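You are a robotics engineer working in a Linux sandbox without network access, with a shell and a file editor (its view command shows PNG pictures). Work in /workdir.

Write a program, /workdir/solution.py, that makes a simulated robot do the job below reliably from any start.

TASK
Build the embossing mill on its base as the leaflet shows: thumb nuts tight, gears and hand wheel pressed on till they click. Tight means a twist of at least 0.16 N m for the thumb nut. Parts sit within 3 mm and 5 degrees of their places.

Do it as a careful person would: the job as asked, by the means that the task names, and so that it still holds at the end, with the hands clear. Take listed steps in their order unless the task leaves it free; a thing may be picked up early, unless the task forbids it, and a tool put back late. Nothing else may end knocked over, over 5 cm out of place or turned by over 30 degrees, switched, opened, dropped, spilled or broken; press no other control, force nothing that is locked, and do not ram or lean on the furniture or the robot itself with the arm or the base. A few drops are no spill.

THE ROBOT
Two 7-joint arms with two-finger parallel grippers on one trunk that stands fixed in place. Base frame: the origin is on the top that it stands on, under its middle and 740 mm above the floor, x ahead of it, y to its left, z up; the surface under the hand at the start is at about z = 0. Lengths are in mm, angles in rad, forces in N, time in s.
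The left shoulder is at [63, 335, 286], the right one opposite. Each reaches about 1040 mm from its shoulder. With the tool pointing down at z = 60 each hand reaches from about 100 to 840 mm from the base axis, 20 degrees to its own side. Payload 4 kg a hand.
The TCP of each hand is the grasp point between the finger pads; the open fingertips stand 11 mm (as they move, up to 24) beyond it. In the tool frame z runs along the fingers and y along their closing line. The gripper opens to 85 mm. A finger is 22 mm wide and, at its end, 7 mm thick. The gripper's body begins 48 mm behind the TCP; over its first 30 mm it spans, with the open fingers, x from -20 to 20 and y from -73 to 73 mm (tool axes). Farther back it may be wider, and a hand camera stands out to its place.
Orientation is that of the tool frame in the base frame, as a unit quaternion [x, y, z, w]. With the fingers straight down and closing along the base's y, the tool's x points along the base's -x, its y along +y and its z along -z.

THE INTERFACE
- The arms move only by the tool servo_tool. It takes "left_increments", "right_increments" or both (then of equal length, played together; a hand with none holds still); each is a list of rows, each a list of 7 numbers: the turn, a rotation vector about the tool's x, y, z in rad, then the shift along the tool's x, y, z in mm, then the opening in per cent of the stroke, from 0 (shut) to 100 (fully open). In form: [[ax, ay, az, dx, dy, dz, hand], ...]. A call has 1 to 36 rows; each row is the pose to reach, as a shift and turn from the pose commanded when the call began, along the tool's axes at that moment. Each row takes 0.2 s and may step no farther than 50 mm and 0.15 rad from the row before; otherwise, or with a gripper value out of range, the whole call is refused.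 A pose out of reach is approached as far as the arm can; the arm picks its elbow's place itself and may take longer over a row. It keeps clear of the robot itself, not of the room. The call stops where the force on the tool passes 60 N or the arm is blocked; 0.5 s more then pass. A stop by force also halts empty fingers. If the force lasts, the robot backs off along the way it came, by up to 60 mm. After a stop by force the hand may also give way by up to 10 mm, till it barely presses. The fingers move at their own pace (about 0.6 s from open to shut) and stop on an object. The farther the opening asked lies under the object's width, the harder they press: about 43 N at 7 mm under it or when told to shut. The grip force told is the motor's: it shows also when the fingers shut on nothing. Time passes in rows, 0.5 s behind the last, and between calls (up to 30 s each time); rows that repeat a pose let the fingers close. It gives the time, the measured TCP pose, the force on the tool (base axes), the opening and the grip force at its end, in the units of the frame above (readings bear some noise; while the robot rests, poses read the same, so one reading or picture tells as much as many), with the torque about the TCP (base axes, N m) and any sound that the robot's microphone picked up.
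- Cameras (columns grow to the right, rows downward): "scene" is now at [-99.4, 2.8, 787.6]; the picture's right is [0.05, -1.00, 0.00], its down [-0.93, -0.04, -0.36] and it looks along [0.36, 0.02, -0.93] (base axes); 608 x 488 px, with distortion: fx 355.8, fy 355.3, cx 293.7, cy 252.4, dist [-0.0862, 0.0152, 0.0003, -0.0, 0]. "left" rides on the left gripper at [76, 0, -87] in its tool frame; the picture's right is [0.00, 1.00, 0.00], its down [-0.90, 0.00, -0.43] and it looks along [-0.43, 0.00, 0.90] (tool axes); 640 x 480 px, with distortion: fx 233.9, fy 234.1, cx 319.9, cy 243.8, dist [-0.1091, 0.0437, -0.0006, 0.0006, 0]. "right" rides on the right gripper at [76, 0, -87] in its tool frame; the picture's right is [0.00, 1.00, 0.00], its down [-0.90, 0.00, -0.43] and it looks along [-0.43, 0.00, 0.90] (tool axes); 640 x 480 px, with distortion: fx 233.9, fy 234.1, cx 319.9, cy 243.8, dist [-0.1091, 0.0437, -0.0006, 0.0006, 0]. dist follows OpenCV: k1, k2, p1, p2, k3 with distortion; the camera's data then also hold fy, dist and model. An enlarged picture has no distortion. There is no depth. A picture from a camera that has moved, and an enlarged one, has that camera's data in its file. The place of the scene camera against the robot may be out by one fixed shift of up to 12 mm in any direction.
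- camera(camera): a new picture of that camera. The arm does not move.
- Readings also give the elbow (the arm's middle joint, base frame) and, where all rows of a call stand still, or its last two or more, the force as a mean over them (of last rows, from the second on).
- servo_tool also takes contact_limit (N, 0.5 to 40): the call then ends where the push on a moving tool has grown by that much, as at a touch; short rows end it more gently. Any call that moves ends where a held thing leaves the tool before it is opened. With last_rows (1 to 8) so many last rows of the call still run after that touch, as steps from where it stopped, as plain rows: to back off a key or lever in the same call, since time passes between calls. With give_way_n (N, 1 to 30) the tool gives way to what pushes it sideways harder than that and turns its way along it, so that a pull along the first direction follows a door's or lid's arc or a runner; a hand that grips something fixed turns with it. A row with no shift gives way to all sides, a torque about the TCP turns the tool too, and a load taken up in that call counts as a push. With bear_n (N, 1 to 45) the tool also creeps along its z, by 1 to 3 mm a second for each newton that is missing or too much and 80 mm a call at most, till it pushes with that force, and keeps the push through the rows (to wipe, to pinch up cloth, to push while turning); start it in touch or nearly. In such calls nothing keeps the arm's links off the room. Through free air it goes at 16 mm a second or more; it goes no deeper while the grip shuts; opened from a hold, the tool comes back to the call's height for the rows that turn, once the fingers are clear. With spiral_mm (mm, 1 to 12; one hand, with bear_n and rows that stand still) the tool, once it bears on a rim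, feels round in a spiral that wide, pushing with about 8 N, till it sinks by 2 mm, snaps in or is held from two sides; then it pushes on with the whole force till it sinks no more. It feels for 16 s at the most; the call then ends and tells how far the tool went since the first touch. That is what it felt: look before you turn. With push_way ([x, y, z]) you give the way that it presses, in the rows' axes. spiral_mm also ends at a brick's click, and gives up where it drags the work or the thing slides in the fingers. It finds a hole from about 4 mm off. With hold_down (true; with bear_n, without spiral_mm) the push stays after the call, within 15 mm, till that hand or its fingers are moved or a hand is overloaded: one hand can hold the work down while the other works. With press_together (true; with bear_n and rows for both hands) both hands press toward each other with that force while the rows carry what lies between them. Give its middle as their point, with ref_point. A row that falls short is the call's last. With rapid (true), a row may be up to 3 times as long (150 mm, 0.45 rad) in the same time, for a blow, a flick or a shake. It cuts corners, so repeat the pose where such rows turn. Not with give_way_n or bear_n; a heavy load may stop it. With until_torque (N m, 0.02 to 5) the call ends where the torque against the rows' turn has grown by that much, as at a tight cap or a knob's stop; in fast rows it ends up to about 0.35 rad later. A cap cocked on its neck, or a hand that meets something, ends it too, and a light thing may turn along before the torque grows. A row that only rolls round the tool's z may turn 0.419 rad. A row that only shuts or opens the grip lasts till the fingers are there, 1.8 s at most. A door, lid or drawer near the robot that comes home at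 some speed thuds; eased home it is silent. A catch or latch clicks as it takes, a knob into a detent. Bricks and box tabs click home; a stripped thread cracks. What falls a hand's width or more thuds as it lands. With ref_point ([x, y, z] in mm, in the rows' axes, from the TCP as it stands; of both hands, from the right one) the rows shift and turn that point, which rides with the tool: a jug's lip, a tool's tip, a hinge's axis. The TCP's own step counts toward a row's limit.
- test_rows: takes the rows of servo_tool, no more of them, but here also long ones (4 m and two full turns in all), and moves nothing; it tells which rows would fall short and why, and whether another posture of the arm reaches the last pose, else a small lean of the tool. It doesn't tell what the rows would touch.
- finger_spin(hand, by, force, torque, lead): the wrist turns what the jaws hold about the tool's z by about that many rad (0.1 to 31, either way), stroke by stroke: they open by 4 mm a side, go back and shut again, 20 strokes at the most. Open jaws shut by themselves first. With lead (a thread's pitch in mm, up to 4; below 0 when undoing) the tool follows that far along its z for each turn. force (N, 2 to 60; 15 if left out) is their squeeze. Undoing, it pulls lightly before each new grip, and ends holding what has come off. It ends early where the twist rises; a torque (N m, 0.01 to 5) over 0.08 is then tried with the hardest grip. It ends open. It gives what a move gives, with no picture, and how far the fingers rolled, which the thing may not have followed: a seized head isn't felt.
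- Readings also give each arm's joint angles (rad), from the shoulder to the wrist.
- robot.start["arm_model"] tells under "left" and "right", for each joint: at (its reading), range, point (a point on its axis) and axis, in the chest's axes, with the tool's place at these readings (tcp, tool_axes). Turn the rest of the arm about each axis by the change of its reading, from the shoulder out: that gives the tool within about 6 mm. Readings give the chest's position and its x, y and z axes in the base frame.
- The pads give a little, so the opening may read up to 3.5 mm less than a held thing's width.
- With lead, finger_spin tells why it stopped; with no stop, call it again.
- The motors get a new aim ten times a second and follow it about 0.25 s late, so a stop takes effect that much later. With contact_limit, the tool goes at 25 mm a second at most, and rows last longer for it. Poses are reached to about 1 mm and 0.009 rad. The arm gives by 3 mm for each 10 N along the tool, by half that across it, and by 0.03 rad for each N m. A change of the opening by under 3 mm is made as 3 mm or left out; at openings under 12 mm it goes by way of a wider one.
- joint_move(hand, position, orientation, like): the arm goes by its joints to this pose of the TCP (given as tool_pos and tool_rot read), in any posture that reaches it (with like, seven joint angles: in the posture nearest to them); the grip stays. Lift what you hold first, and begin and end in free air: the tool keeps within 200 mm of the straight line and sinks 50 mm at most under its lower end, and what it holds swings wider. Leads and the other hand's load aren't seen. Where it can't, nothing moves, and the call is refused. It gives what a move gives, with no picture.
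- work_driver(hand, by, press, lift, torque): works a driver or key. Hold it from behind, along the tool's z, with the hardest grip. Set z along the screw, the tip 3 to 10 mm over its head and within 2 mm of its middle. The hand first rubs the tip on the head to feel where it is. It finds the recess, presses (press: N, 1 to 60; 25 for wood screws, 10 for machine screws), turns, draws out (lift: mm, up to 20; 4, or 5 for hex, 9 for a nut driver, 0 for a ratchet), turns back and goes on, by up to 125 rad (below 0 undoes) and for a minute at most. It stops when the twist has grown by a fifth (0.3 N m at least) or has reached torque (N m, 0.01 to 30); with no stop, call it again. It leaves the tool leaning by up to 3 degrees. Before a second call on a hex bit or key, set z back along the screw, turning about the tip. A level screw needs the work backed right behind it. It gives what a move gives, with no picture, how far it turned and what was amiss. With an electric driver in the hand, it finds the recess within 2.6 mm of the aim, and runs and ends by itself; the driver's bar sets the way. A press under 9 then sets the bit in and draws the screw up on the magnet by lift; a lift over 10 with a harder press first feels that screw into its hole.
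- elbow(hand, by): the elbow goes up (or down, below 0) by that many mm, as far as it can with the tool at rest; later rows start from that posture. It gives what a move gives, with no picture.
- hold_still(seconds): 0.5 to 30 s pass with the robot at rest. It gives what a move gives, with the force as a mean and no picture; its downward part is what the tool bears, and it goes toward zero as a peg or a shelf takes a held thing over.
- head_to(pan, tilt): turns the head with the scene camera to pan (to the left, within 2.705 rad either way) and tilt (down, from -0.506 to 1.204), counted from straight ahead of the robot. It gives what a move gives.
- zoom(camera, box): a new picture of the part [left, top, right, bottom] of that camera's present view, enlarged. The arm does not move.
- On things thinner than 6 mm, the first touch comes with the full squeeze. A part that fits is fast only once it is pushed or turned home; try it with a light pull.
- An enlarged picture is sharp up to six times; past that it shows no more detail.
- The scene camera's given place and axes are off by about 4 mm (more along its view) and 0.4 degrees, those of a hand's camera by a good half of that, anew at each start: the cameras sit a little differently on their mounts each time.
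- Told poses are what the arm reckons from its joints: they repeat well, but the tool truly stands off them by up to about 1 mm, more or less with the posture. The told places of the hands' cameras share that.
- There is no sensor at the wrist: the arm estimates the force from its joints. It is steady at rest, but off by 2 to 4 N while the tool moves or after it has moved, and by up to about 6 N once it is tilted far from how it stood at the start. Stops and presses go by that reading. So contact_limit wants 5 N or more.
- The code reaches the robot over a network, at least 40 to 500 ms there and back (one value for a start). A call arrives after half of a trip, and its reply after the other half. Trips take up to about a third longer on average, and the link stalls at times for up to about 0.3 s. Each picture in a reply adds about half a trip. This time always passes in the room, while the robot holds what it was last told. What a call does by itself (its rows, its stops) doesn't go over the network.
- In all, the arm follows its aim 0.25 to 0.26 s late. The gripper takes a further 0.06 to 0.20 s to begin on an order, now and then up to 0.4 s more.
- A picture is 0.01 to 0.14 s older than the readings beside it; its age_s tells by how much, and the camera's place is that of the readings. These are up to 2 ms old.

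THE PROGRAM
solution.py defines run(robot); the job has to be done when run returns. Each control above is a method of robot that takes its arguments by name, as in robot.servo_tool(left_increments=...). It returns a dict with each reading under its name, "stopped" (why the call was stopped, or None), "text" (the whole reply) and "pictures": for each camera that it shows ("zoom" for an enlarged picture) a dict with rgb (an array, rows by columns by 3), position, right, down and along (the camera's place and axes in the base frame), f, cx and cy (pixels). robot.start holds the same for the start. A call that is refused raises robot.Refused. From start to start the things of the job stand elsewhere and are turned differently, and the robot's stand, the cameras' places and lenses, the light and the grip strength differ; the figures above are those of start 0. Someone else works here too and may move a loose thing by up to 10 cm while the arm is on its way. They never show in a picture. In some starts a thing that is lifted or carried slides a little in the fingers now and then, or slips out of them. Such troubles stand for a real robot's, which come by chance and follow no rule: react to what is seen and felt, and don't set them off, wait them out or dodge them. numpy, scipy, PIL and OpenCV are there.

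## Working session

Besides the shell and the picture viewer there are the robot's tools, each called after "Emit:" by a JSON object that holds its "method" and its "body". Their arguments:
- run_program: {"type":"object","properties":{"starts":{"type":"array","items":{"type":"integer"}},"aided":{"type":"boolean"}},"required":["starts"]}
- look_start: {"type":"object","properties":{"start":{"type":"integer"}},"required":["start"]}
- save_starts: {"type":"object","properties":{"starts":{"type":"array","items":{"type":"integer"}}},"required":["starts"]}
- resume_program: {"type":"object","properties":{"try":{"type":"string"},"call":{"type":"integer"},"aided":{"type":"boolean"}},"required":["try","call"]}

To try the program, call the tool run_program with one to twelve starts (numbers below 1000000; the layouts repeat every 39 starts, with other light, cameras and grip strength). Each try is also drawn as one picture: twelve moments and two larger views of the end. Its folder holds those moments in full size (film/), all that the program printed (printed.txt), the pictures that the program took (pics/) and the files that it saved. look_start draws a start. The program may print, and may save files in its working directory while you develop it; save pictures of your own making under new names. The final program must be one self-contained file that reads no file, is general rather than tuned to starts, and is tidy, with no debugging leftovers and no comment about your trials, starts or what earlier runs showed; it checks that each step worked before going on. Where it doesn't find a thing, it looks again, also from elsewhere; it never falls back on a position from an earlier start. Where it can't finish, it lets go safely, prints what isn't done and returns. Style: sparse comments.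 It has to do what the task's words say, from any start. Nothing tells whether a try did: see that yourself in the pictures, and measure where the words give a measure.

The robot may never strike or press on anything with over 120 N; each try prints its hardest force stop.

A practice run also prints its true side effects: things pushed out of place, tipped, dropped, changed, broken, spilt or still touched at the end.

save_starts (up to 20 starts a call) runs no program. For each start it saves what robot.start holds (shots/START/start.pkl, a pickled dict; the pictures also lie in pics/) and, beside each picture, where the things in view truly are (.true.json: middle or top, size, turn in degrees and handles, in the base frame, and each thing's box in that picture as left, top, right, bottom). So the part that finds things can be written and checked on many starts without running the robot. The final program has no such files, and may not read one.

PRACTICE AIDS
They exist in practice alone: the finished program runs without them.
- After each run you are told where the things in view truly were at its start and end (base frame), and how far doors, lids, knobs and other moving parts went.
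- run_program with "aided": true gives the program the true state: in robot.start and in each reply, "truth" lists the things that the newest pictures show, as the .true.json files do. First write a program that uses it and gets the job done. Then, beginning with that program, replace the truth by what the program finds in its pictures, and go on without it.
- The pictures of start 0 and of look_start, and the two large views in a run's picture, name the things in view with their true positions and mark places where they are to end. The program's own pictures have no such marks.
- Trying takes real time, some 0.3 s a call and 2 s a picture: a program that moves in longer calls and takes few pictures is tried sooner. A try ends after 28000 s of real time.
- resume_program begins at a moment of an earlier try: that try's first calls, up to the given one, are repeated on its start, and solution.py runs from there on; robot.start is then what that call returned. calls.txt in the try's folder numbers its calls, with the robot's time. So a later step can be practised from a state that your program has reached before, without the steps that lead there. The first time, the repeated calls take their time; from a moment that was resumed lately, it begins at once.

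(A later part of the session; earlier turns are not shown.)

```bash
cd /workdir; cat src/70_motion.py src/80_plan.py
```

```text
# ---------------------------------------------------------------- moving and looking

LINK_ROOM, TRAVEL_ROOM, RELEASE_SPARE, ELBOW_DRIFT = 10.0, 15.0, 7.0, 25.0


class Slipped(Trouble):
    """The held part has left the fingers."""


class Link:
    """The robot, its newest readings and the clicks heard so far."""

    def __init__(self, robot):
        self.robot, self.readings, self.clicks = robot, dict(robot.start), 0

    def __call__(self, control, **arguments):
        try:
            reply = getattr(self.robot, control)(**{k: np.asarray(v).tolist() for k, v in arguments.items()})
        except self.robot.Refused as refusal:
            raise Trouble(f'{control} was refused: {refusal}')
        self.readings.update(reply)
        self.clicks += any(word in str(reply.get('heard')) for word in ('click', 'snap'))
        return reply


class Camera:
    def __init__(self, link, name):
        picture = link.readings['pictures'][name]
        self.link, self.name, self.mount, self.correction = link, name, camera_frame(picture), np.eye(4)
        self.matrix = np.array([[picture['f'], 0, picture['cx']], [0, picture['fy'], picture['cy']], [0, 0, 1]])
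        self.dist, self.size = np.array(picture['dist']), np.array(picture['rgb'].shape[1::-1])

    def view(self, points=None, blockers=(), carrier=np.eye(4)):
        """An enlarged picture that takes in the points as far as it can, or the whole field."""
        lo, hi = np.zeros(2), self.size
        if points is not None:
            local = carry(inv(carrier @ self.mount), points)
            local[:, 2] = np.maximum(local[:, 2], 0.55 * norm(local[:, :2], axis=1))
            pixels = cv2.projectPoints(local, 0 * Z, 0 * Z, self.matrix, self.dist)[0][:, 0]
            lo, hi = np.clip([pixels.min(0), pixels.max(0)], 0, self.size)
            extent = self.size * np.clip(((hi - lo) / self.size).max(), 1 / 6, 1)
            lo = np.clip((lo + hi - extent) / 2, 0, self.size - extent)
            hi = lo + extent
        picture = self.link('zoom', camera=self.name, box=np.r_[lo, hi].astype(int))['pictures']['zoom']
        return View(picture, self.correction, blockers)


def round_about(centre, radius):
    angles = spaced(0, 2 * pi, 0.5)
    return centre + radius * np.c_[np.cos(angles), np.sin(angles), 0 * angles]


def raised(pose, level):
    return shift(0, 0, max(0.0, level - pose[2, 3])) @ pose


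def way_out(pose):
    """Back along the fingers, then up."""
    return [shift(0, 0, h) @ pose @ shift(0, 0, -25) for h in (0, 65)]


def sweep_room(points, poses, obstacles, limit):
    """The least distance from the obstacles and from the bench top, for points that ride along the poses."""
    cloud = np.vstack([carry(T, points) for T in poses])
    return distances(cloud, obstacles, limit).min(), cloud[:, 2].min()


class Arm:
    def __init__(self, link, side, world):
        start = link.readings
        self.link, self.side, self.world, self.other = link, side, world, None
        self.chain = Chain(start['arm_model'][side], frame(np.array(start['chest axes']).T, start['chest position']))
        self.camera = Camera(link, side)
        self.camera.mount = inv(self.tool) @ self.camera.mount
        self.opening, self.load, self.held, self.parked, self.setbacks = 85.0, None, None, False, []

    def read(self, what):
        return np.array(self.link.readings[f'{self.side}_{what}'])

    @property
    def tool(self):
        return frame(Rotation.from_quat(self.read('tool_rot')).as_matrix(), self.read('tool_pos'))

    @property
    def q(self):
        return self.read('joint angles')

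    @property
    def gap(self):
        return float(np.clip(self.read('finger_gap'), 0, 85))

    def bodies(self):
        return [self.chain.column(), *self.chain.links(self.q), (hand_shape(round(self.gap)), self.tool)]

    def obstacles(self, but=None, whole=True):
        """What this arm has to keep off; unless whole, the other arm is taken to be parked."""
        return self.world.obstacles(but or self.load) + (self.other.bodies() if whole else self.other.chain.stood_up())

    def look(self, points, mill=True):
        blockers = self.bodies() + self.other.bodies() + self.world.mast + self.world.furniture + self.world.built * mill
        return self.camera.view(points, blockers, self.tool)

    def look_round(self, points):
        """Views from here and from up to three places beside."""
        start, views = self.tool, [self.look(points)]
        for k in (0, 2, 4, 1, 3, 5):
            way = line(self.tool, shift(45 * turn(Z * k * pi / 3)[:3, 0]) @ start)
            if len(views) < 4 and self.room(way, self.gap) > TRAVEL_ROOM and self.router().follow(self.q, way) is not None:
                self.play(way, settle=2)
                views.append(self.look(points))
        return views

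    def viewpoint(self, target, turned, distance):
        pose = shift(target) @ turned
        return pose @ shift(-self.camera.mount[:3, 3] - distance * unit(Z - 0.25 * X))

    def play(self, poses, opening=None, settle=0, **options):
        """Runs through the poses; tells whether the last was reached. Only with options may the arm stop early."""
        self.opening, self.parked = self.opening if opening is None else min(opening, 85.0), False
        ahead = list(poses) or [self.tool]
        goal = ahead[-1]
        room = self.chain.clearance(self.chain.follow(self.q, ahead)[0], self.obstacles(), 0)
        if room[np.isfinite(room)].min() < min(room[0] - 2, -2):
            raise Trouble(f'the {self.side} elbow has no room')
        ahead += [goal] * settle
        while ahead:
            batch, ahead = ahead[:36], ahead[36:]
            steps = [inv(self.tool) @ T for T in batch]
            rows = [np.r_[rotvec(T), T[:3, 3], max(self.opening, 0) / 0.85] for T in steps]
            stopped = self.link('servo_tool', **{f'{self.side}_increments': rows}, **options)['stopped']
            self.check_load()
            if self.load is None and 'left the tool' in str(stopped):
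                # What the fingertips only pushed on counts as held, so its parting ends the call.
                rest = batch[int(np.argmin([apart(self.tool, T) + 300 * angle(self.tool, T) for T in batch])):] + ahead
                ahead, stopped = line(self.tool, rest[0]) + rest[1:], None
            elif stopped:
                break
        reached = apart(self.tool, goal) < 4 and angle(self.tool, goal) < 0.04
        if not reached and not options and (stopped or not self.straight(goal, settle=1, contact_limit=20)):
            raise Trouble(f'the {self.side} arm fell short: {stopped}')
        return reached and not stopped

    def check_load(self):
        if self.load is not None:
            self.load.pose = self.tool @ self.held
            if self.gap < self.opening + 3.5:
                name, self.load = self.load.kind.name, None
                raise Slipped(f'the {name} left the fingers')

    def straight(self, *ends, step=45.0, **options):
        return self.play(line(self.tool, *ends, step=step), **options)

    def grip(self, opening):
        self.play([], opening, contact_limit=40)

    def let_go(self, away):
        self.load = None
        self.grip(self.gap + RELEASE_SPARE)
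        self.straight(shift(away) @ self.tool, settle=1)

    def sight_load(self):
        """Finds how the part sits in the fingers, in which it may have slid or turned; tells how well it fits the picture, unless hidden."""
        kind, tool, found = self.load.kind, self.tool, []
        pose = self.load.pose = tool @ self.held
        view = self.camera.view(self.load.surround(1.3), [(hand_shape(round(self.gap), True), tool)] + self.world.built + self.world.mast, tool)
        if edge_score(view, kind.detail, pose)[1] < 0.1:
            return 1.0
        pads, sigma = tool @ shift(0, 0, 15), [4, 0.8, 4, 0.006, 0.08, 0.006, 0.1 if kind.round else 1e-4]
        starts = [(0, 2, 0, 0), (0, -2, 0, 0), *itertools.product((0, 6, -6, 12, -12, 18, -18), [0], (0, 7, -6), (0, 0.15, -0.15, 0.32, -0.32))]
        for tried, (*slid, pivot) in enumerate(sorted(starts, key=lambda s: norm(np.multiply(s, (1, 1, 1, 45)))), 1):
            for look in kind.lookalikes if kind.round else HALF_TURN[:1]:
                def poses(x):
                    return [pads @ nudge(x) @ shift(slid) @ turn(Y * pivot) @ inv(pads) @ pose @ look @ turn(Z * x[6])]

                fitted = poses(align([view], kind.detail, poses, sigma, [4.5, 3.5, 3, 2, 1.5, 1, 0.6][2 * (tried == 1):]))[0]
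                slide = norm(carry(fitted, kind.shape.mid) - carry(pose, kind.shape.mid)) + 45 * norm(np.cross(fitted[:3, 2], pose[:3, 2]))
                score, share = edge_score(view, kind.detail, fitted)
                found.append((score * min(1, 0.4 + 0.75 * share) - 0.003 * slide, fitted))
            score, best = max(found, key=lambda f: f[0])
            if score > {1: 0.78, 14: 0.7, 47: 0.62}.get(tried, 1):
                break
        if score > 0.4:
            self.load.pose = best
            self.load.orient([view], [self.load])
            self.held = inv(tool) @ self.load.pose
        return score

    def room(self, poses, gap):
        return min(sweep_room(hand_shape(round(gap)).skin[::3], poses, self.obstacles(whole=False) + [self.chain.column()], 25))

    def press(self, way, force, opening=None, **options):
        """Pushes along the way with the force; tells how far the tool got."""
        start = self.tool
        self.play([start] * 3, opening, bear_n=force, push_way=way @ start[:3, :3], **options)
        return (self.tool - start)[:3, 3] @ way

    def sweep(self, start, end, on_top):
        """Comes down at the start and slides a thing along with the fingertips; tells how far they went."""
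        way = (end - start)[:3, 3]
        down = self.straight(way_out(start)[0], start, contact_limit=9)
        if on_top:
            self.press(-Z, 7)
            self.straight(shift(way) @ self.tool, step=6, bear_n=7, push_way=-Z @ start[:3, :3])
        elif down:
            self.straight(end, contact_limit=15)
        went = (self.tool - start)[:3, 3] * (1, 1, 0)
        off = shift(4 * (Z if on_top else -unit(way))) @ self.tool
        self.straight(off, *way_out(off))
        return went

    def options(self, first, then, obstacles, spare=0.0):
        """Postures at the first pose from which the arm can go straight on through the others, and what each costs."""
        q = self.chain.postures(first)
        if not len(q):
            return q, np.zeros(0)
        track = self.chain.follow(q, line(first, *then, step=60))
        room = self.chain.clearance(track, obstacles).min(1)
        free = (room > LINK_ROOM + spare) & (self.chain.margin(track).min(1) > spare / 150)
        return q[free], self.chain.awkward(track[free, -1]) + np.maximum(45 - room[free], 0) / 40

    def router(self):
        return Router(self, self.gap, self.obstacles(), self.load and (self.load.kind.shape, self.held))

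    def travel(self, goal, then=(), opening=None):
        if opening is not None and abs(opening - self.gap) > 3:
            free = [pose for _, pose in self.router().lifts(self.tool) if self.room([pose], opening) > 5]
            if free and apart(free[0], self.tool) > 1:
                self.straight(free[0])
            self.grip(opening)
        for _ in range(8):
            if self.chain.clearance(self.q, self.obstacles()) < 0:
                self.link('elbow', hand=self.side, by=80)
            if self.proceed(self.router().rows(goal, then), line(goal, *then, step=60)):
                return
        raise Trouble(f'the {self.side} elbow keeps straying')

    def proceed(self, rows, after):
        """Runs the rows, so few at a time that an elbow that takes another way touches nothing; tells whether the way stayed free."""
        router = self.router()
        while rows:
            track = self.chain.follow(self.q, rows)[0, 1:]
            sure = self.chain.clearance(track, router.obstacles, ELBOW_DRIFT * np.arange(1, len(rows) + 1)) > 0
            count = len(rows) if sure.all() else max(np.argmin(sure), 2)
            self.play(rows[:count], settle=2 * (count >= len(rows)))
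            rows = rows[count:]
            if router.follow(self.q, rows + after, 4) is None:
                return False
        return True

    def park(self):
        """Stands the arm up, above the other one's work and out of the head's view."""
        inward = -np.sign(self.chain.shoulder[1])
        for bearing, lean in itertools.product((0.0, 0.5 * inward, -0.5 * inward), (-0.1, 0.1)):
            if not self.parked:
                q = np.r_[bearing * self.chain.sign[0], lean, 0, 0.9, 0, 1.2, np.clip(self.q[6], -2.2, 2.2)]
                with contextlib.suppress(Trouble):
                    self.travel(self.chain.fk(q)[0][0])
                    self.parked = True


class Router:
    """Finds rows up, over and down to a goal that keep the hand and the links free and leave the moves after it open."""

    def __init__(self, arm, gap, obstacles, load=None):
        self.arm, self.chain, self.obstacles = arm, arm.chain, obstacles
        self.solid = obstacles + [arm.chain.column()]
        self.hand = self.body = hand_shape(round(gap)).skin[::3]
        if load:
            self.body = np.vstack([self.hand, carry(load[1], load[0].skin[::3])])
        self.least = min(arm.chain.clearance(arm.q, obstacles) - 2, LINK_ROOM)

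    def lifts(self, pose, lean=0.0):
        """Poses above this one with the hand in the open, and what each costs; beside a wall the way up leans off it."""
        found, below, inward = [], pose, unit((self.arm.world.mill - pose)[:3, 3] * (1, 1, 0) + 1e-6)
        least = min(sweep_room(self.hand, [pose], self.solid, 3)[0] - 2, 1)
        for level in [pose[2, 3]] + [z for z in (90, 120, 150, 200, 250, 320, 420) if z > pose[2, 3] + 10]:
            lifted = shift((level - pose[2, 3]) * (Z + lean * inward)) @ pose
            if sweep_room(self.hand, [below] + line(below, lifted, step=20), self.solid, 3)[0] < least:
                break
            room, lowest = sweep_room(self.body, [lifted], self.solid, 20)
            if min(room, lowest) > TRAVEL_ROOM:
                found.append(((level - pose[2, 3]) / 300 + max(70 - lowest, 0) / 25, lifted))
            below = lifted
        return found + (self.lifts(pose, 0.3) if len(found) < 3 and pose[2, 3] < 200 and not lean else [])

    def landings(self, goal, then, spare=0.0):
        """Cost, posture and pose of the ways to come down to the goal and go on from it."""
        lifts = self.lifts(goal) if sweep_room(self.hand, [goal], self.solid, 3)[0] > 1 else ()
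        return [(cost + more, q, end) for cost, end in lifts for q, more in zip(*self.arm.options(end, [goal, *then], self.obstacles, spare))]

    def leg(self, start, q, posture, end=None):
        """Rows that follow the tool as the joints go evenly to the posture; None where the hand would not be free."""
        steps = np.linspace(q, posture, 25)
        T = self.chain.fk(steps)[0]
        rows = np.r_[0, np.cumsum(np.maximum(apart(T[:-1], T[1:]) / 44, angle(T[:-1], T[1:]) / 0.13) + 1e-6)]
        at = np.linspace(0, rows[-1], 2 * int(rows[-1]) + 3)
        T = self.chain.fk(np.stack([np.interp(at, rows, joint) for joint in steps.T], 1))[0]
        if min(sweep_room(self.body, T[1:-1], self.solid, 20)) > TRAVEL_ROOM - 1:
            return line(start, *T[2:-1:2], T[-1] if end is None else end)

    def follow(self, q, poses, slack=0.0):
        track = self.chain.follow(q, poses)[0]
        if self.chain.clearance(track, self.obstacles).min() > self.least - slack:
            return track[-1]

    def attempts(self, nodes, targets):
        """Pairs of a reached place and a target posture: the direct ones, then ones from ever new places on random detours."""
        def cost(node, target):
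            return node[0] + target[0] + 0.3 * np.abs(target[1] - node[1]).max()

        yield from sorted(itertools.product(nodes, targets), key=lambda pair: cost(*pair))[:60]
        rng = np.random.default_rng(0)
        for _ in range(500):
            spent, q, start, rows = min((nodes[i] for i in rng.integers(len(nodes), size=2)), key=lambda n: n[0])
            toward = rng.uniform(0, 0.7) * (targets[rng.integers(len(targets))][1] - q)
            step = rng.uniform(0.4, 1.2) * rng.normal((0, -0.1, 0, -0.15, 0, 0.1, 0), (0.5, 0.25, 0.5, 0.25, 0.6, 0.5, 0.6))
            leg = self.leg(start, q, np.clip(q + toward + step, self.chain.lo + 0.2, self.chain.hi - 0.2))
            q = self.follow(q, leg) if leg else None
            if q is not None:
                nodes.append((spent + len(leg) / 20, q, leg[-1], rows + leg))
                yield nodes[-1], min(targets, key=lambda target: cost(nodes[-1], target) + rng.uniform(0, 1.5))

    def rows(self, goal, then):
        arm, chain, nodes, targets, found = self.arm, self.chain, [], self.landings(goal, then), []
        if not targets:
            raise Trouble(f'the {arm.side} hand has no room')
        for cost, start in self.lifts(arm.tool):
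            q = self.follow(arm.q, line(arm.tool, start))
            if q is not None:
                nodes.append((cost, q, start, line(arm.tool, start)))
        for (spent, q, start, rows), (_, posture, end) in self.attempts(nodes or [(0, arm.q, arm.tool, [])], targets):
            leg = self.leg(start, q, posture, end)
            q = None if leg is None else self.follow(q, leg + line(end, goal) + line(goal, *then, step=60))
            if q is not None:
                awkward, wanted = chain.awkward(np.array([q, posture]))
                found.append((awkward + (len(rows) + len(leg)) / 40, rows + leg + line(end, goal)))
                if awkward < wanted + 0.6 or len(found) > 5:
                    break
        if not found:
            raise Trouble(f'the {arm.side} arm has no free way')
        return min(found, key=lambda f: f[0])[1]


# ---------------------------------------------------------------- choosing a grasp

TILTS = np.radians([0, 10, -10, 20, -20, 29, -29, 37, -37, 45, -45, 53, -53])
SLIDES, BITES = np.array([0, 3, -3, 6, -6, 9, -9, 15, -15, 22, -22, 30, -30.0]), np.array([19, 14, 10, 6, 2.5])
LOOK_HEIGHT, HOVER, LINK_SPARE = 85.0, 18.0, 4.0
Grasp = collections.namedtuple('Grasp', 'cost pose width')
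Plan = collections.namedtuple('Plan', 'cost arm thing grasp pick opening seat twin release')


def grasps(kind, pose, thorough):
    """Tool poses, in the part's own frame, that take it from above as it lies; the soundest first."""
    found, back, centre = [], inv(pose), carry(pose, kind.shape.mid)
    floor = max(0.0, carry(pose, kind.shape.corners)[:, 2].min()) + (1.5 if thorough else kind.bare)
    for pinch in kind.pinches:
        axis, points = pose[:3, :3] @ pinch.axis, carry(pose, pinch.points)
        if abs(axis[2]) > 0.35:
            continue
        middle, full = points.mean(0), None
        for tilt, y in itertools.product(TILTS, (axis, -axis)):
            z = unit(y * y[2] - Z)
            R = np.c_[np.cross(y, z), y, z] @ turn(Y * tilt)[:3, :3]
            u, _, w = ((points - middle) @ R).T
            under = np.abs(u - SLIDES[:, None]) < 10.6
            first = np.where(under, w, 1e3).min(1)
            lowest = middle[2] + SLIDES * R[2, 0] - 11 * abs(R[2, 0]) - (pinch.width / 2 + 14) * abs(R[2, 1]) - floor
            depth = np.minimum(first[:, None] + BITES, lowest[:, None] / -R[2, 2])
            held = under[:, None] & (w < depth[..., None])
            count = held.sum(-1)
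            full = full or count[0, 2]
            mean_u, mean_w = (held @ v / np.maximum(count, 1) for v in (u, w))
            lever = (middle + mean_u[..., None] * R[:, 0] + mean_w[..., None] * R[:, 2] - centre) @ np.cross(y, z)
            cost = abs(tilt) + 1.5 * abs(axis[2]) + np.abs(lever) / 12 + np.abs(mean_u - SLIDES[:, None]) / 20
            cost += np.maximum(8 - (depth - mean_w), 0) / 8 + 1.5 * np.maximum(1 - count / max(full, 1), 0)
            cost[(count < 0.3 * max(full, 1)) | (depth - mean_w < 1.8) | (np.diff(depth, prepend=np.inf) == 0)] = np.inf
            for i, j in np.argwhere(cost < min(cost.min() + 2.5 - 3 * min(abs(tilt), 0.7) + 9 * thorough, 9)):
                tool = frame(R, middle + SLIDES[i] * R[:, 0] + (depth[i, j] - fingertip(pinch.width)) * R[:, 2])
                found.append(Grasp(cost[i, j], back @ tool, pinch.width))
    return sorted(found, key=lambda g: g.cost)


class Planner:
    """Weighs ways for one arm to bring one thing to one of several places."""

    def __init__(self, arm, thing, thorough=False):
        self.arm, self.thing, self.kind, self.thorough, self.known = arm, thing, thing.kind, thorough, {}
        self.obstacles = arm.obstacles(but=thing, whole=False)
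        self.solid = self.obstacles + [arm.chain.column()]

    def remembered(self, function, pose, grain, *more):
        key = function.__name__, np.round(pose[:3] / (0.02, 0.02, 0.02, grain) + 0.013).astype(int).tobytes(), *more
            self.known[key] = function(pose, *more)

    def strain(self, pose, way):
        """The least cost of a posture that brings the tool down to the pose, the last stretch along the way."""
        before = shift(way) @ pose
        costs = self.arm.options(raised(before, 120 if self.thorough else 200), [before, pose], self.obstacles, LINK_SPARE)[1]
        setbacks = sum(apart(T, pose) < 40 and angle(T, pose) < 0.5 for T in self.arm.setbacks)
        return costs.min(initial=np.inf) + 1.5 * setbacks if setbacks < 3 else np.inf

    def room(self, poses, gap, more=()):
        room, lowest = sweep_room(hand_shape(round(gap)).skin, poses, self.solid + list(more), 8)
        return room if lowest > 0.5 else -1

    def pick(self, grasp):
        """The cost of taking the thing so, and the opening to come with."""
        tool = self.thing.pose @ grasp.pose
        cost = self.remembered(self.strain, tool, 25, (0, 0, LOOK_HEIGHT))
        best = np.inf, None
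        if cost == np.inf or hand_shape(round(grasp.width), True).distance(carry(inv(tool), self.thing.points)).min() < -2:
            return best
        for spare in (16, 8, 5) if self.thorough else (16, 8):
            gap = min(grasp.width + spare, 85)
            room = self.room([tool], gap)
            if room > 1.5 and self.room([shift(0, 0, h) @ tool for h in (0, 5, 10, 18)], gap, [self.thing.body]) > 1.5:
                room = min(room, self.room([shift(0, 0, h) @ tool for h in (10, 22, 36, 55, 80, 110)], gap))
                if room > 1.5:
                    best = min(best, (cost + 0.2 * max(6 - room, 0) + (16 - spare) / 20, gap), key=lambda b: b[0])
                if room >= 6:
                    break
        return best

    def can_pick(self, move=0 * Z):
        """Whether the thing can be taken at all, once it has been moved so."""
        moved = copy.copy(self)
        moved.thing = Thing(self.kind, shift(move) @ self.thing.pose)
        return any(moved.pick(grasp)[0] < np.inf for grasp in grasps(self.kind, moved.thing.pose, False))

    def place(self, tool, width, axis, entry, drop):
        """The cost of leaving the thing with this pose of the tool, and how far short of it the fingers have to let go."""
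        axis, gap = np.array(axis), width + RELEASE_SPARE
        strain = self.remembered(self.strain, tool, 25, tuple(np.round(axis * (entry + HOVER)))) if tool[2, 2] < 0.05 else np.inf
        if strain == np.inf or self.room([shift(axis * drop) @ tool], gap) < 1:
            return np.inf, None
        release = 0.0
        while (room := self.room([shift(axis * release) @ tool], gap)) < 1:
            release = min(drop, release + max(1.2 - room, 0.7))
        way = [shift(axis * h) @ tool for h in np.r_[np.arange(release + 8, entry, 16), entry + HOVER]]
        if self.room(way + [shift(0, 0, h) @ way[-1] for h in (25, 60, 110)], gap) < 1:
            return np.inf, None
        return strain + 0.06 * release + 0.1 * max(3 - room, 0), release

    def places(self, grasp, seats, twins, drop):
        """(cost, seat, twin) wherever the hand would come from above and keep off the bench; the cheapest first."""
        tools = (np.array(seats)[:, None] @ np.array(twins) @ grasp.pose).reshape(-1, 4, 4)
        lowest = tools[:, 2, 3] + (tools[:, 2, :3] @ hand_shape(round(grasp.width + RELEASE_SPARE)).corners.T).min(1) + drop
        costs = 0.3 * np.abs(tools[:, 2, 1]) + 0.03 * angle(tools, self.thing.pose @ grasp.pose)
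        fit = np.flatnonzero((tools[:, 2, 2] < 0.05) & (np.abs(tools[:, 2, 1]) < 0.75) & (lowest > 0.5))
        return [(costs[i], seats[i // len(twins)], twins[i % len(twins)]) for i in sorted(fit, key=costs.take)]

    def placing(self, grasp, places, entry, drop):
        """The cheapest (cost, seat, twin, release) for a grasp."""
        best = np.inf, None, None, None
        for least, seat, twin in places:
            if least < best[0] - 0.2:
                cost, release = self.remembered(self.place, seat @ twin @ grasp.pose, 0.7, grasp.width, tuple(np.round(seat[:3, 2], 3)), entry, drop)
                best = min(best, (cost + least, seat, twin, release), key=lambda b: b[0])
        return best

    def reachable(self, plan, entry):
        coming = Router(self.arm, plan.opening, self.obstacles + [self.thing.body])
        going = Router(self.arm, plan.grasp.width, self.obstacles, (self.kind.shape, inv(plan.grasp.pose)))
        over, down = (plan.seat @ shift(0, 0, h) @ plan.twin @ plan.grasp.pose for h in (entry + HOVER, plan.release))
        return coming.landings(shift(0, 0, LOOK_HEIGHT) @ plan.pick, [plan.pick], LINK_SPARE) and going.landings(over, [down], LINK_SPARE)

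    def plan(self, seats, twins, entry, drop, bound=np.inf):
        best, now, enough = None, self.arm.tool, np.inf
        for grasp in grasps(self.kind, self.thing.pose, self.thorough):
            if grasp.cost >= min(bound, enough):
                break
            tool = self.thing.pose @ grasp.pose
            cost = grasp.cost + 0.1 * angle(now, tool) * (not self.arm.parked)
            places = self.places(grasp, seats, twins, drop)
            if not places or cost + self.remembered(self.strain, tool, 25, (0, 0, LOOK_HEIGHT)) >= bound:
                continue
            if self.room([tool], min(grasp.width + 6, 85)) < 1:
                continue
            there, *where = self.placing(grasp, places, entry, drop)
            here, opening = self.pick(grasp) if cost + there < bound else (np.inf, None)
            plan = Plan(cost + there + here, self.arm, self.thing, grasp, tool, opening, *where)
            if plan.cost < bound and self.reachable(plan, entry):
                best, bound, enough = plan, plan.cost, min(enough, grasp.cost + 0.5)
        return best

    def holds(self, way, on_top):
        """(cost, tool pose, gap to close) for the shut fingertips over the thing's top, or behind it."""
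        points, middle, side = self.thing.points, self.thing.middle, np.cross(Z, way)
        if on_top:
            spots = [middle] + [middle + 0.7 * (points[np.argmax(points @ T[:3, 0])] - middle) for T in rolls(Z, 8)]
            spots = [(norm((p - middle)[:2]) / 40, (*p[:2], points[norm((points - p)[:, :2], axis=1) < 9, 2].max() + 4), 0) for p in spots]
        else:
            rear = ((points - middle) @ way)[np.abs((points - middle) @ side) < 16].min()
            spots = [(abs(aside) / 10, (*(middle + (rear - gap - 10) * way + aside * side)[:2], max(points[:, 2].min(), 0) + 3), gap)
                     for gap in (6, 16) for aside in (0, 7, -7)]
        turns = rolls(Z, 8) if on_top else [turn(Z * np.arctan2(way[1], way[0])) @ T for T in rolls(Z, 4)]
        return sorted(((cost + abs(tilt), shift(spot) @ T @ upright(0, tilt) @ shift(11 * np.sign(tilt), 0, -fingertip(0)), gap)
                       for cost, spot, gap in spots for T in turns for tilt in (0, 0.4, -0.4, 0.75, -0.75)), key=lambda hold: hold[0])

    def open_to(self, pose, touching=False):
        return self.room([pose] + line(pose, *way_out(pose), step=12), 0, [self.thing.body] * (not touching)) > 1.5

    def sweeps(self, way, length, on_top):
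        """(cost, arm, start, end) for the fingertips to slide the thing along the way."""
        points = self.thing.points
        tight = min(distances(points, self.solid, 3).min(), 0) - 1.5
        if distances(points + np.arange(10, length + 1, 10)[:, None, None] * way, self.solid, 3).min() < tight:
            return
        for cost, start, gap in self.holds(way, on_top):
            end = shift(way * (length + gap)) @ start
            if self.remembered(self.open_to, start, 1) and self.open_to(end, True) and self.room(line(start, end, step=10), 0) > 1.5:
                near, above = way_out(start)
                costs = self.arm.options(above, [near, start, end, *way_out(end)], self.obstacles, LINK_SPARE)[1]
                yield from ((cost + more + self.arm.parked, self.arm, start, end) for more in np.sort(costs)[:1])
```

```bash
cd /workdir; cat src/30_parts.py; cat dev/t130.py; grep -n "def edge_score" -A22 src/20_vision.py; grep -n "def fit_pose" -A14 src/20_vision.py;  grep -n "def score" -A22 src/40_detect.py
```

```text
# ---------------------------------------------------------------- the kit
# Mill frame: origin under the middle of the base, x along the feed, y along the rollers, the gears at -y.

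PLATE, POST_TOP, PEG_TOP, LOWER_AXIS, UPPER_AXIS, TOOTH = 14.0, 144.0, 34.0, 54.0, 94.0, 2 * pi / 22
THREAD, PITCH, TWIST, CRADLE_HEIGHT = 8.0, 1.25, 0.24, 6.0
POSTS = [(x, y) for y in (70, -70) for x in (30, -30)]
TRIANGLE = np.array([[0, -94, PLATE], [8, -85, PLATE], [-8, -85, PLATE]])
HALF_TURN = [np.eye(4), turn(Z * pi)]


def rolls(axis, n):
    return [turn(axis * 2 * pi * k / n) for k in range(n)]


class Pinch:
    """Two opposite faces, or lines, that the pads can take: their middle, closing axis, width and extent."""

    def __init__(self, middle, axis, width, half, pose=np.eye(4)):
        grid = np.stack(np.meshgrid(*[spaced(-h, h, 1.5) for h in half]), -1).reshape(-1, 3)
        self.points, self.axis, self.width = carry(pose, grid + middle), pose[:3, :3] @ axis, width


def box_pinches(solid):
    return [Pinch(solid.mid, axis, 2 * solid.half @ axis, solid.half * (1 - axis)) for axis in np.eye(3) if solid.half @ axis < 36]


def disc_pinches(radius, z, flat, collar=0.0):
    across = [Pinch(Z * np.mean(z), Y, 2 * radius, (flat, 0, np.ptp(z) / 2), T) for T in rolls(Z, 24)[:12]]
    return across + [Pinch(Z * (np.mean(z) - collar / 2), Z, np.ptp(z) + collar, (0.7 * radius, 0.7 * radius, 0))]


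class Kind:
    """A sort of part. twins: turns that leave it as good on its seat; rests: how it can lie: the usual way,
    a quarter turn from it, the others; span: the turn after which it looks the same lying the usual way;
    entry: its way out of the seat until it is free; drop: how far above the seat it may be let go;
    bare: how far the fingertips should stay above its underside; levels: the heights it lies at, the usual one first."""

    def __init__(self, name, colour, shape, pinches=(), twins=HALF_TURN, rests=(), span=pi, entry=0.0, drop=0.0, trim='steel',
                 lookalikes=HALF_TURN[:1], bare=1.5, levels=(0,), mark=None):
        self.name, self.colour, self.trim, self.shape, self.pinches = name, colour, trim, shape, pinches
        self.twins, self.span, self.entry, self.drop, self.lookalikes, self.bare = twins, span, entry, drop, lookalikes, bare
        self.round, self.detail, self.levels, self.mark, self.rests = len(twins) > 20, shape, levels, mark, []
        for vector in [0 * Z, *rests]:
            T = turn(vector) @ shift(-shape.mid)
            self.rests.append(shift(0, 0, -carry(T, shape.corners)[:, 2].min()) @ T)

    def rest_of(self, pose):
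        return int(np.argmax([max((rest @ T)[2, :3] @ pose[2, :3] for T in self.twins) for rest in self.rests]))

    def righted(self, pose):
        """A roller looks the same however it is rolled, so its pose is told with z upward."""
        return pose @ turn(Y * np.arctan2(pose[2, 0], pose[2, 2])) if self.shape.solids[0].axis == 1 else pose

    def laid(self, rest):
        """The poses in this rest that differ by more than a turn about the vertical."""
        return list({tuple(np.round((self.rests[rest] @ T)[2, :3], 2) + 0): self.rests[rest] @ T for T in self.twins}.values())

    def height(self, pose):
        return max(carry(pose, s.corners())[:, 2].max() for s in self.shape.solids if s.painted)


class Groove:
    """What tells a bar's top from its other faces."""
    axis = Z

    def __init__(self, body, cuts, lips):
        self.shape = Shape([Solid(*zip(body.lo, body.hi), edged=False)], cuts, lips)
        self.mistakes = np.array([shift(body.mid) @ T @ shift(-body.mid) for T in rolls(X, 4 if np.ptp(body.half[1:]) < 3 else 2)])

    def shown(self, view, pose):
        """Above zero where its edges show, below where they are missing."""
        *_, clear, offset, scale = find_edges(view, self.shape, pose, 1.5)
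        sideways = norm(np.cross(pose[:3, 0], unit(pose[:3, 3] - view.eye)))
        return (np.sqrt(clear) * np.exp(-(offset / max(scale, 1.3)) ** 2) - 0.52).sum() * min(sideways / 0.5, scale / 2, 1) ** 2


class Stub:
    """What tells a roller's ends apart."""
    axis, mistakes = Y, np.array(HALF_TURN)

    def __init__(self, end):
        self.end, self.body, self.stubless = end, Shape([axle(16.3, 59)]), Shape([axle(16.3, 59), axle(6, 83)])

    def shown(self, view, pose):
        """Above zero where its place has the journal's colour, below where it has that of the background."""
        eye, along, colours = carry(inv(pose), view.eye), spaced(85, self.end + 1, 1.5), []
        for ys, offsets, rest in ((along, (-2, 0, 2), self.stubless), (along, (-12, -9, 9, 12), self.stubless), (range(67, 82), (-3, 0, 3), self.body)):
            points = (np.outer(ys, -Y)[:, None] + np.outer(offsets, unit(np.cross(Y, eye)))).reshape(-1, 3)
            points = carry(pose, points[~rest.hides(1.5 * points - 0.5 * eye, eye, 0.5)])
            points = points[view.shows(points)]
            if len(points) < 4:
                return 0.0
            colours.append(np.median(shades(view.sample(view.project(points)[None])[0]), 0) / (0.5, 0.04, 0.04))
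        stub, beside, journal = colours
        return norm(stub - beside) - norm(stub - journal)


def bar(name, colour, height, grooves, flips, **more):
    body = Solid(42, 10, (0, height))
    cuts = [rod(4.7, (0, height), x) for x in (-30, 30)] + [axle(6.3, 10, z) for z in grooves]
    lips = [segment((x, -10, z), (x, 10, z), 2, 1.5) for x in (-6.3, 6.3) for z in grooves]
    twins = HALF_TURN + [shift(0, 0, height) @ turn(X * pi) @ T for T in HALF_TURN if flips]
    rests = [Y * pi / 2, X * pi / 2] + [X * pi] * (not flips)
    return Kind(name, colour, Shape([body], cuts, lips), box_pinches(body), twins, rests, mark=None if flips else Groove(body, cuts[2:], lips), **more)


def roller(name, colour, end, **more):
    ends = [axle(6, (59, 83), painted=False), axle(6, (-83, -59), painted=False), axle(4.5, (-end, -83), painted=False)]
    leans = [turn(Y * a) for a in (0, 0.17, -0.17, 0.34, -0.34)]
    pinches = [Pinch(0 * X, X, 31.2, (0, 45, 0), T) for T in leans]
    return Kind(name, colour, Shape([axle(16.3, 59)] + ends), pinches, leans, span=2 * pi, lookalikes=HALF_TURN,
                levels=(CRADLE_HEIGHT - 0.6, -0.6), mark=Stub(end), **more)


def gear(name, colour, entry):
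    angles = (np.arange(22)[:, None] * TOOTH + [-0.09, -0.035, 0.035, 0.09]).ravel()
    rim = np.tile([18, 21.5, 21.5, 18], 22)[:, None] * np.c_[np.cos(angles), np.sin(angles), 0 * angles]
    shape = Shape([rod(21.3, (0, 12), edged=False)], [rod(4.9, (0, 12))], [polygon(rim + Z * z, 2) for z in (0, 12)])
    return Kind(name, colour, shape, disc_pinches(20.2, (0, 12), 4.5), rolls(Z, 22), [X * pi / 2], TOOTH, entry, lookalikes=rolls(Z, 44)[:2])


def base_shape():
    solids = [Solid(79.6, 94.6, (0, PLATE))]
    for x, y in POSTS:
        a, b = np.sign([x, y])
        solids += [rod(4, (PLATE, POST_TOP - 2), x, y, painted=False), rod(2.9, (POST_TOP - 2, POST_TOP), x, y, painted=False),
                   rod(4, (PLATE, PEG_TOP - 3), 50 * a, 36 * b, painted=False), rod(5, (PLATE, 16), 68 * a, 83 * b, painted=False)]
    return Shape(solids, step=3)


TABLE_TOP, TABLE_FOOT, HANDLE = Solid(27, 57, (48, 55)), Solid(14, 48, (0, 24)), Solid(8, 25, (8, 32), painted=False)
BASE = Kind('base', 'plate', base_shape())
LEAFLET = Shape([Solid((-8, 25), 211, (0, 297), edged=False), Solid((25, 110), 150, (50, 200), edged=False)])
FEED_TABLE = Kind('feed table', 'grey', Shape([TABLE_TOP, Solid(6, 48, (24, 48)), TABLE_FOOT], step=3),
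                  [box_pinches(TABLE_TOP)[0], box_pinches(TABLE_FOOT)[0], Pinch(27.5 * Z, Z, 55, (14, 28, 0))],
                  rests=[X * np.arctan(48 / 9), Y * np.arctan(48 / 13), X * pi], entry=PEG_TOP - PLATE, drop=2)
FEED_TABLE.detail = Shape([TABLE_TOP], lines=[segment((-22, y, 55), (22, y, 55), 7) for y in range(-50, 51, 10)], step=2.5)
CHEEK = bar('side cheek', 'green', 40, [40], False, entry=POST_TOP - PLATE, drop=8)
WHITE_BEARING = bar('white bearing', 'white', 40, [0, 40], True, entry=POST_TOP - 54, drop=4)
BLACK_BEARING = bar('black bearing', 'black', 18, [0], False, entry=POST_TOP - 94, drop=12)
PAD = bar('pressure pad', 'red', 8, [], True, entry=POST_TOP - 112, drop=4)
PLAIN_ROLLER = roller('plain roller', 'steel', 113, entry=22, drop=22)
PATTERNED_ROLLER = roller('patterned roller', 'brass', 95, entry=16, drop=3)
BRIDGE = Kind('top bridge', 'green', Shape([Solid(42, 82, (0, 8)), HANDLE], [rod(4.7, (0, 8), x, y) for x, y in POSTS], step=3),
              box_pinches(HANDLE)[:1], entry=POST_TOP - 120, drop=2, trim='black')
NUT = Kind('thumb nut', 'brass', Shape([rod(12.8, (6, 18)), rod(8.2, (0, 6))], [rod(4.35, (0, 18))]),
           disc_pinches(12.8, (6, 18), 2, 6), rolls(Z, 24), [X * pi / 2, X * pi], span=0.01, entry=POST_TOP - 128, bare=4.5)
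YELLOW_GEAR, BLUE_GEAR = gear('yellow gear', 'yellow', 12), gear('blue gear', 'blue', 30)
WHEEL = Kind('hand wheel', 'pink', Shape([rod(28, (4, 18)), rod(9, (0, 4)), rod(3.7, (18, 24), 19, edged=False, painted=False),
                                          rod(6.8, (24, 40), 19, painted=False)], [rod(4.9, (0, 18))]),
             disc_pinches(28, (4, 18), 3), rolls(Z, 24), [Y * pi / 2, Y * (pi + 0.5)], span=2 * pi, entry=18, trim='black')


def on_shaft(y, z):
    return shift(0, y, z) @ turn(X * pi / 2)


STEPS = [
    (FEED_TABLE, [shift(x, 0, PLATE) for x in (50, -50)]),
    (CHEEK, [shift(0, y, PLATE) for y in (70, -70)]),
    (PLAIN_ROLLER, [shift(0, 0, LOWER_AXIS)]),
    (WHITE_BEARING, [shift(0, y, 54) for y in (70, -70)]),
    (PATTERNED_ROLLER, [shift(0, 0, UPPER_AXIS)]),
    (BLACK_BEARING, [shift(0, y, 94) for y in (70, -70)]),
    (PAD, [shift(0, y, 112) for y in (70, -70)]),
    (BRIDGE, [shift(0, 0, 120)]),
    (NUT, [shift(x, y, 128) for x, y in POSTS]),
    (YELLOW_GEAR, [on_shaft(-83, UPPER_AXIS) @ turn(Z * TOOTH / 2)]),
    (BLUE_GEAR, [on_shaft(-83, LOWER_AXIS)]),
    (WHEEL, [on_shaft(-95, LOWER_AXIS)]),
]
CRADLE = Shape([Solid(54, 52, (0, CRADLE_HEIGHT), edged=False)] +
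               [Solid((x - 4, x + 4), (y - 6, y + 6), (0, 9), edged=False) for x in (-52, -20, 20, 52) for y in (-40, 40)])
exec(open('/workdir/dev/load.py').read())
ims=[]
for d,n,zs in (('037_start130',251,(245,247,249,251)),('037_start143',250,(244,246,248,250))):
    job=restore(f'runs/{d}/p9.ck'); w,kind,nv,a=_U(open(f'runs/{d}/t{n}.ck','rb')).load(); job.world=w
    for x in job.arms: x.world=w
    side=[l for l in open(f'runs/{d}/log.txt') if l.startswith(f'[{zs[0]} ') and 'zoom' in l][0].split('zoom ')[1].split()[0]
    views=[zview(job,'runs/'+d,z,side) for z in zs]
    seen=w.trace(views,kind,*a)
    for t in seen:
        print(d,t.middle,carry(inv(w.mill),t.middle),t.score,'overlap fixed',t.overlap(w.fixed),[np.round(edge_score(v,*t.body),2) for v in views],[np.round(edge_score(v,*t.body,w.built),2) for v in views])
    for v in views[:2]: ims.append(draw(v,[t.body for t in seen],1.25))
cv2.imwrite('view/a.jpg',np.vstack([np.hstack(ims[:2]),np.hstack(ims[2:])]))
110:def edge_score(view, shape, pose, others=()):
111-    """How much of the visible outline lies on edges, each direction counting alike, and what share of it is visible."""
112-    points, normal, _, clear, offset, scale = find_edges(view, shape, pose, 1.0, others)
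113-    if len(points) < 8:
114-        return 0.0, 0.0
115-    on_edge = np.sqrt(clear) * np.exp(-(offset / max(0.6 * scale, 1.3)) ** 2)
116-    alike = ((normal @ normal.T) ** 8).mean(1)
117-    return np.average(on_edge, weights=1 / (alike + 0.1)), len(points) / len(shape.outline(carry(inv(pose), view.eye)))
102:def fit_pose(views, shape, pose, sigma, reaches, axes=np.eye(4), others=()):
103-    """The pose moved onto the views' edges; sigma holds for shifts and turns along the given axes."""
104-    pivot = frame(axes[:3, :3], carry(pose, shape.mid))
105-    rest = inv(pivot) @ pose
106-    x = align(views, shape, lambda x: [pivot @ nudge(x) @ rest] * len(views), sigma, reaches, others)
107-    return pivot @ nudge(x) @ rest
108-
109-
110-def edge_score(view, shape, pose, others=()):
111-    """How much of the visible outline lies on edges, each direction counting alike, and what share of it is visible."""
112-    points, normal, _, clear, offset, scale = find_edges(view, shape, pose, 1.0, others)
113-    if len(points) < 8:
114-        return 0.0, 0.0
115-    on_edge = np.sqrt(clear) * np.exp(-(offset / max(0.6 * scale, 1.3)) ** 2)
116-    alike = ((normal @ normal.T) ** 8).mean(1)
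126:    def score(self, kind, pose):
127-        """How well the colour fills the outline and stops at it, and the share of the part that is in sight."""
128-        view, shape = self.view, kind.shape
129-        spot, free = carry(pose, shape.mid), self.free(kind.height(pose))
130-        zoom = min(1.0, norm(spot - view.eye) / view.f / 1.2)
131-        half = int(1.3 * shape.radius * zoom * view.f / max((spot - view.eye) @ view.pose[:3, 2], 60)) + 6
132-        corner = np.round((view.project(spot) + 0.5) * zoom - 0.5).astype(int) - half
133-        faces, ends, band = self.stencil(shape, pose, zoom, corner, 2 * half + 1)
134-        M = np.c_[zoom * np.eye(2), (zoom - 1) / 2 - corner]
135-        hit, seen, wrong = cv2.split(cv2.warpAffine(self.layers(kind, free), M, faces.shape))
136-        share = (seen * faces).sum()
137-        inside, outside = (hit * seen * faces).sum() / max(share, 0.01), (hit * (0.6 + 0.4 * seen) * band).sum()
138-        return inside - outside - 0.3 * (wrong * ends).sum(), share
```

```bash
cd /workdir; dev/l 039_start156 318 372 200 | cut -c1-200 | grep -v " sv "; ls runs/039_start156 | grep "^t" | head -5; grep -n "trace" -B2 -A12 dev/harness.py | head -60; for k in "gear" "wheel"; do cat runs/03[3-9]*/log.txt | awk '/=====/{s=$0} /push \(.felt/{ if (s ~ /'$k'/) print $0}' | sed -E 's/.*felt., *(np.float64\()?(-?[0-9.]+).*/\2/' | sort -n | awk '{a[NR]=$1} END{print NR, a[1], a[2], a[3], a[int(NR/4)], a[int(NR/2)], a[int(3*NR/4)], a[NR-2], a[NR-1], a[NR]}'; done
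```

```text
319 offset ('white bearing', 0.87, ([-0.27, 0.48, -0.66, -0.22, -0.28, -0.18])) (1.7s)
319 RESULT True
319 CKPT p7 call 319
319 ===== 8 patterned roller
319 choose ('patterned roller', 'left', 3.5, 'grasp', ([ -0. , -5.99, 13.61, 127.26, -127.26, 0.04]), 'tilt', 0, 'open', 47.2, 'rel', 0.0, ([ 0., 0., 94.])) (0.6s)
324 update 14 [('patterned roller', 421.9, -16.2, 20.9, 54, 'r0t0', 1.16)]
324 choose ('patterned roller', 'left', 2.32, 'grasp', ([ -0. , -6.01, 13.61, -127.25, 127.25, 0.06]), 'tilt', 0, 'open', 47.2, 'rel', 0.0, ([ 0., 0., 94.])) (0.4s)
328 sight_load 0.64 moved [ 0.33 -0.66 -0.64] [-0.02 0.66 0.06] at [ 0.33 -0.66 13.06]
331 PRINT DROP 8/11 [ -0. -6. 164.]
332 PRINT the patterned roller left the fingers; trying again
338 update 13 [('pressure pad', 132.7, -12.8, 3.8, 169, 'r0t0', 1.69), ('thumb nut', 233.1, -257.8, 8.9, 0, 'r0t0', 1.6), ('thumb nut', 166.8, -171.0, 8.9, 0, 'r0t0', 1.32)]
345 trace patterned roller 4 [] (9s)
345 PRINT SEARCH
354 update 11 [('pressure pad', -77.5, 159.2, 4.0, 140, 'r0t0', 1.79), ('blue gear', 635.5, -389.0, 6.0, 14, 'r0t0', 1.75), ('black bearing', 46.0, 140.4, 8.9, 58, 'r0t0', 1.75), ('thumb nut', 519.5, 
358 update 11 [('pressure pad', 131.2, -15.1, 3.9, 170, 'r0t0', 1.61), ('thumb nut', 230.8, -259.8, 8.9, 0, 'r0t0', 1.6), ('thumb nut', 164.7, -173.0, 9.0, 0, 'r0t0', 1.46)]
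365 trace patterned roller 4 [] (13s)
367 update 12 [('pressure pad', 131.9, -16.7, 3.7, 170, 'r0t0', 1.72), ('black bearing', -70.1, -126.2, 8.7, 146, 'r0t0', 1.67), ('thumb nut', 165.4, -174.5, 9.0, 0, 'r0t0', 1.62), ('thumb nut', 231.1
t110.ck
t199.ck
t345.ck
t365.ck
t374.ck
2-
3-# ======== dev harness
4:import pickle, time, os, traceback, sys
5-np.set_printoptions(precision=2, suppress=True, linewidth=200)
6-_LOG = sys.stdout if '_OFFLINE' in globals() else open('log.txt', 'w'); _N = [0]; _T0 = time.time(); _S = [0.0]; _ROBOT = [None]; _CMD = {}
7-def log(*a):
8-    print(f'[{_N[0]} {_S[0]:.0f}s r{time.time()-_T0:.0f}]', *a, file=_LOG, flush=True)
9-_print = print
10-def print(*a, **k):
11-    if 'file' in k: _print(*a, **k)
12-    elif '_OFFLINE' in globals(): _print(*a, **k)
13-    else: log('PRINT', *a)
14-def pv(T): return np.r_[T[:3, 3], np.degrees(rotvec(T))]
15-_call = Link.__call__
16-def _logged(self, control, **arguments):
--
66-World.update = _upd
67-
68:_trace = World.trace
69-def _tr(self, views, kind, *a):
70-    if '_OFFLINE' not in globals(): _P(open(f't{_N[0]}.ck', 'wb')).dump((self, kind, len(views), a))
71:    t0 = time.time(); seen = _trace(self, views, kind, *a)
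72:    log('trace', kind.name, len(views), [(*t.middle.round(1).tolist(), f'r{t.kind.rest_of(t.pose)}t{np.degrees(np.arccos(np.clip(t.pose[2, 2], -1, 1))):.0f}', round(float(t.score), 2)) for t in seen], f'({time.time()-t0:.0f}s)')
73-    return seen
74:World.trace = _tr
75-
76-def _wrap(cls, name, fmt):
77-    f = getattr(cls, name)
78-    def g(self, *a, **k):
79-        t = time.time(); r = f(self, *a, **k); log(name, fmt(self, r, *a, **k), f'({time.time()-t:.1f}s)'); return r
80-    setattr(cls, name, g)
81-_wrap(Job, 'choose', lambda s, r, *a: r[0] and (r[0].thing.kind.name, r[0].arm.side, round(float(r[0].cost), 2), 'grasp', pv(r[0].grasp.pose), 'tilt', round(float(np.degrees(np.arccos(np.clip(-(r[0].thing.pose @ r[0].grasp.pose)[2, 2], -1, 1))))), 'open', r[0].opening, 'rel', round(float(r[0].release), 1), 'RELOCATE' if r[1] is None else r[1][:3, 3]))
82-_sl = Arm.sight_load
83-def _sl2(arm):
84-    h = arm.held; r = _sl(arm); c = arm.load.kind.shape.mid
85-    log('sight_load', r if r is None else np.round(r, 2), 'moved', carry(arm.held, c) - carry(h, c), np.degrees(rotvec(arm.held @ inv(h))), 'at', carry(arm.held, c)); return r
86-Arm.sight_load = _sl2
124 -6.0 -6.0 -6.0 -5.0 -4.0 -3.0 -1.7 -1.4 -1.3
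59 -5.8 -5.7 -5.3 -4.6 -3.6 -2.8 -1.4 -1.2 0.3
```

```bash
cd /workdir; grep -n "open_seats" src/*.py dev/harness.py dev/*.sh dev/steps*.py dev/hook.py 2>/dev/null; cat dev/ed.py; sed -n 86,200p dev/harness.py; cat dev/build.sh; diff -rq src bak/src_039
```

```text
src/90_job.py:370:    def open_seats(self, seats):
src/90_job.py:383:                if not self.fit(kind, self.open_seats(seats)):
src/90_job.py:405:    missing = [f'{len(job.open_seats(seats))} x {kind.name}' for kind, seats in STEPS if job.open_seats(seats)]
def sub(f,a,b,n=1):
    f='/workdir/src/'+f if '/' not in f else f
    s=open(f).read(); assert s.count(a)>=1,(f,a); assert n==0 or s.count(a)==1,('many',f,a); open(f,'w').write(s.replace(a,b))
def between(f,a,b,new):
    f='/workdir/src/'+f if '/' not in f else f
    s=open(f).read(); i=s.index(a); j=s.index(b,i+1) if b else len(s); open(f,'w').write(s[:i]+new+s[j:])
Arm.sight_load = _sl2
_sh = Job.shove
def _sh2(job, t): log('PRINT', 'SHOVE', t.middle); return _sh(job, t)
Job.shove = _sh2
_se = Job.search
def _se2(job, *a): log('PRINT', 'SEARCH'); return _se(job, *a)
Job.search = _se2
_ts = Screwing.take_square
def _ts2(f): log('PRINT', 'SQUARE', pv(inv(f.arm.held))); return _ts(f)
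Screwing.take_square = _ts2
_wrap(Fitting, 'sight_seat', lambda s, r, *a: (pv(inv(s.world.mill @ s.seat) @ s.place), 'part', pv(inv(s.place) @ s.arm.tool @ s.arm.held @ inv(s.plan.twin))))
_wrap(Fitting, 'advance', lambda s, r, *a: (r, a, 'part', pv(inv(s.place) @ s.arm.tool @ s.arm.held @ inv(s.plan.twin))))
_wrap(Fitting, 'offset', lambda s, r: (s.kind.name, round(float(r[0]), 2), pv(r[1])))
_wrap(Fitting, 'push', lambda s, r, *a: ('felt', round(float(s.felt), 1)))
_pr = Arm.press
def _pr2(arm, *a, **k):
    r = _pr(arm, *a, **k); log('pressed', round(float(r), 2), 'moment', arm.read('moment')); return r
Arm.press = _pr2
if os.path.exists('/workdir/dev/hook.py') and '_OFFLINE' not in globals(): exec(open('/workdir/dev/hook.py').read())
_fg = Thing.orient
def _fg2(t, views, earlier, *a):
    p = t.pose; _fg(t, views, earlier, *a)
    if earlier and earlier[0] is t and angle(p, t.pose) > 1: log('PRINT', 'FLIPPED in hand', round(float(t.sure), 1))
Thing.orient = _fg2
#!/bin/bash
cd /workdir
if [ -z "$1" ]; then cat src/*.py > solution.py; else cat src/*.py dev/harness.py dev/main_$1.py > solution.py; fi
python3 -m py_compile solution.py && wc -l solution.py
```

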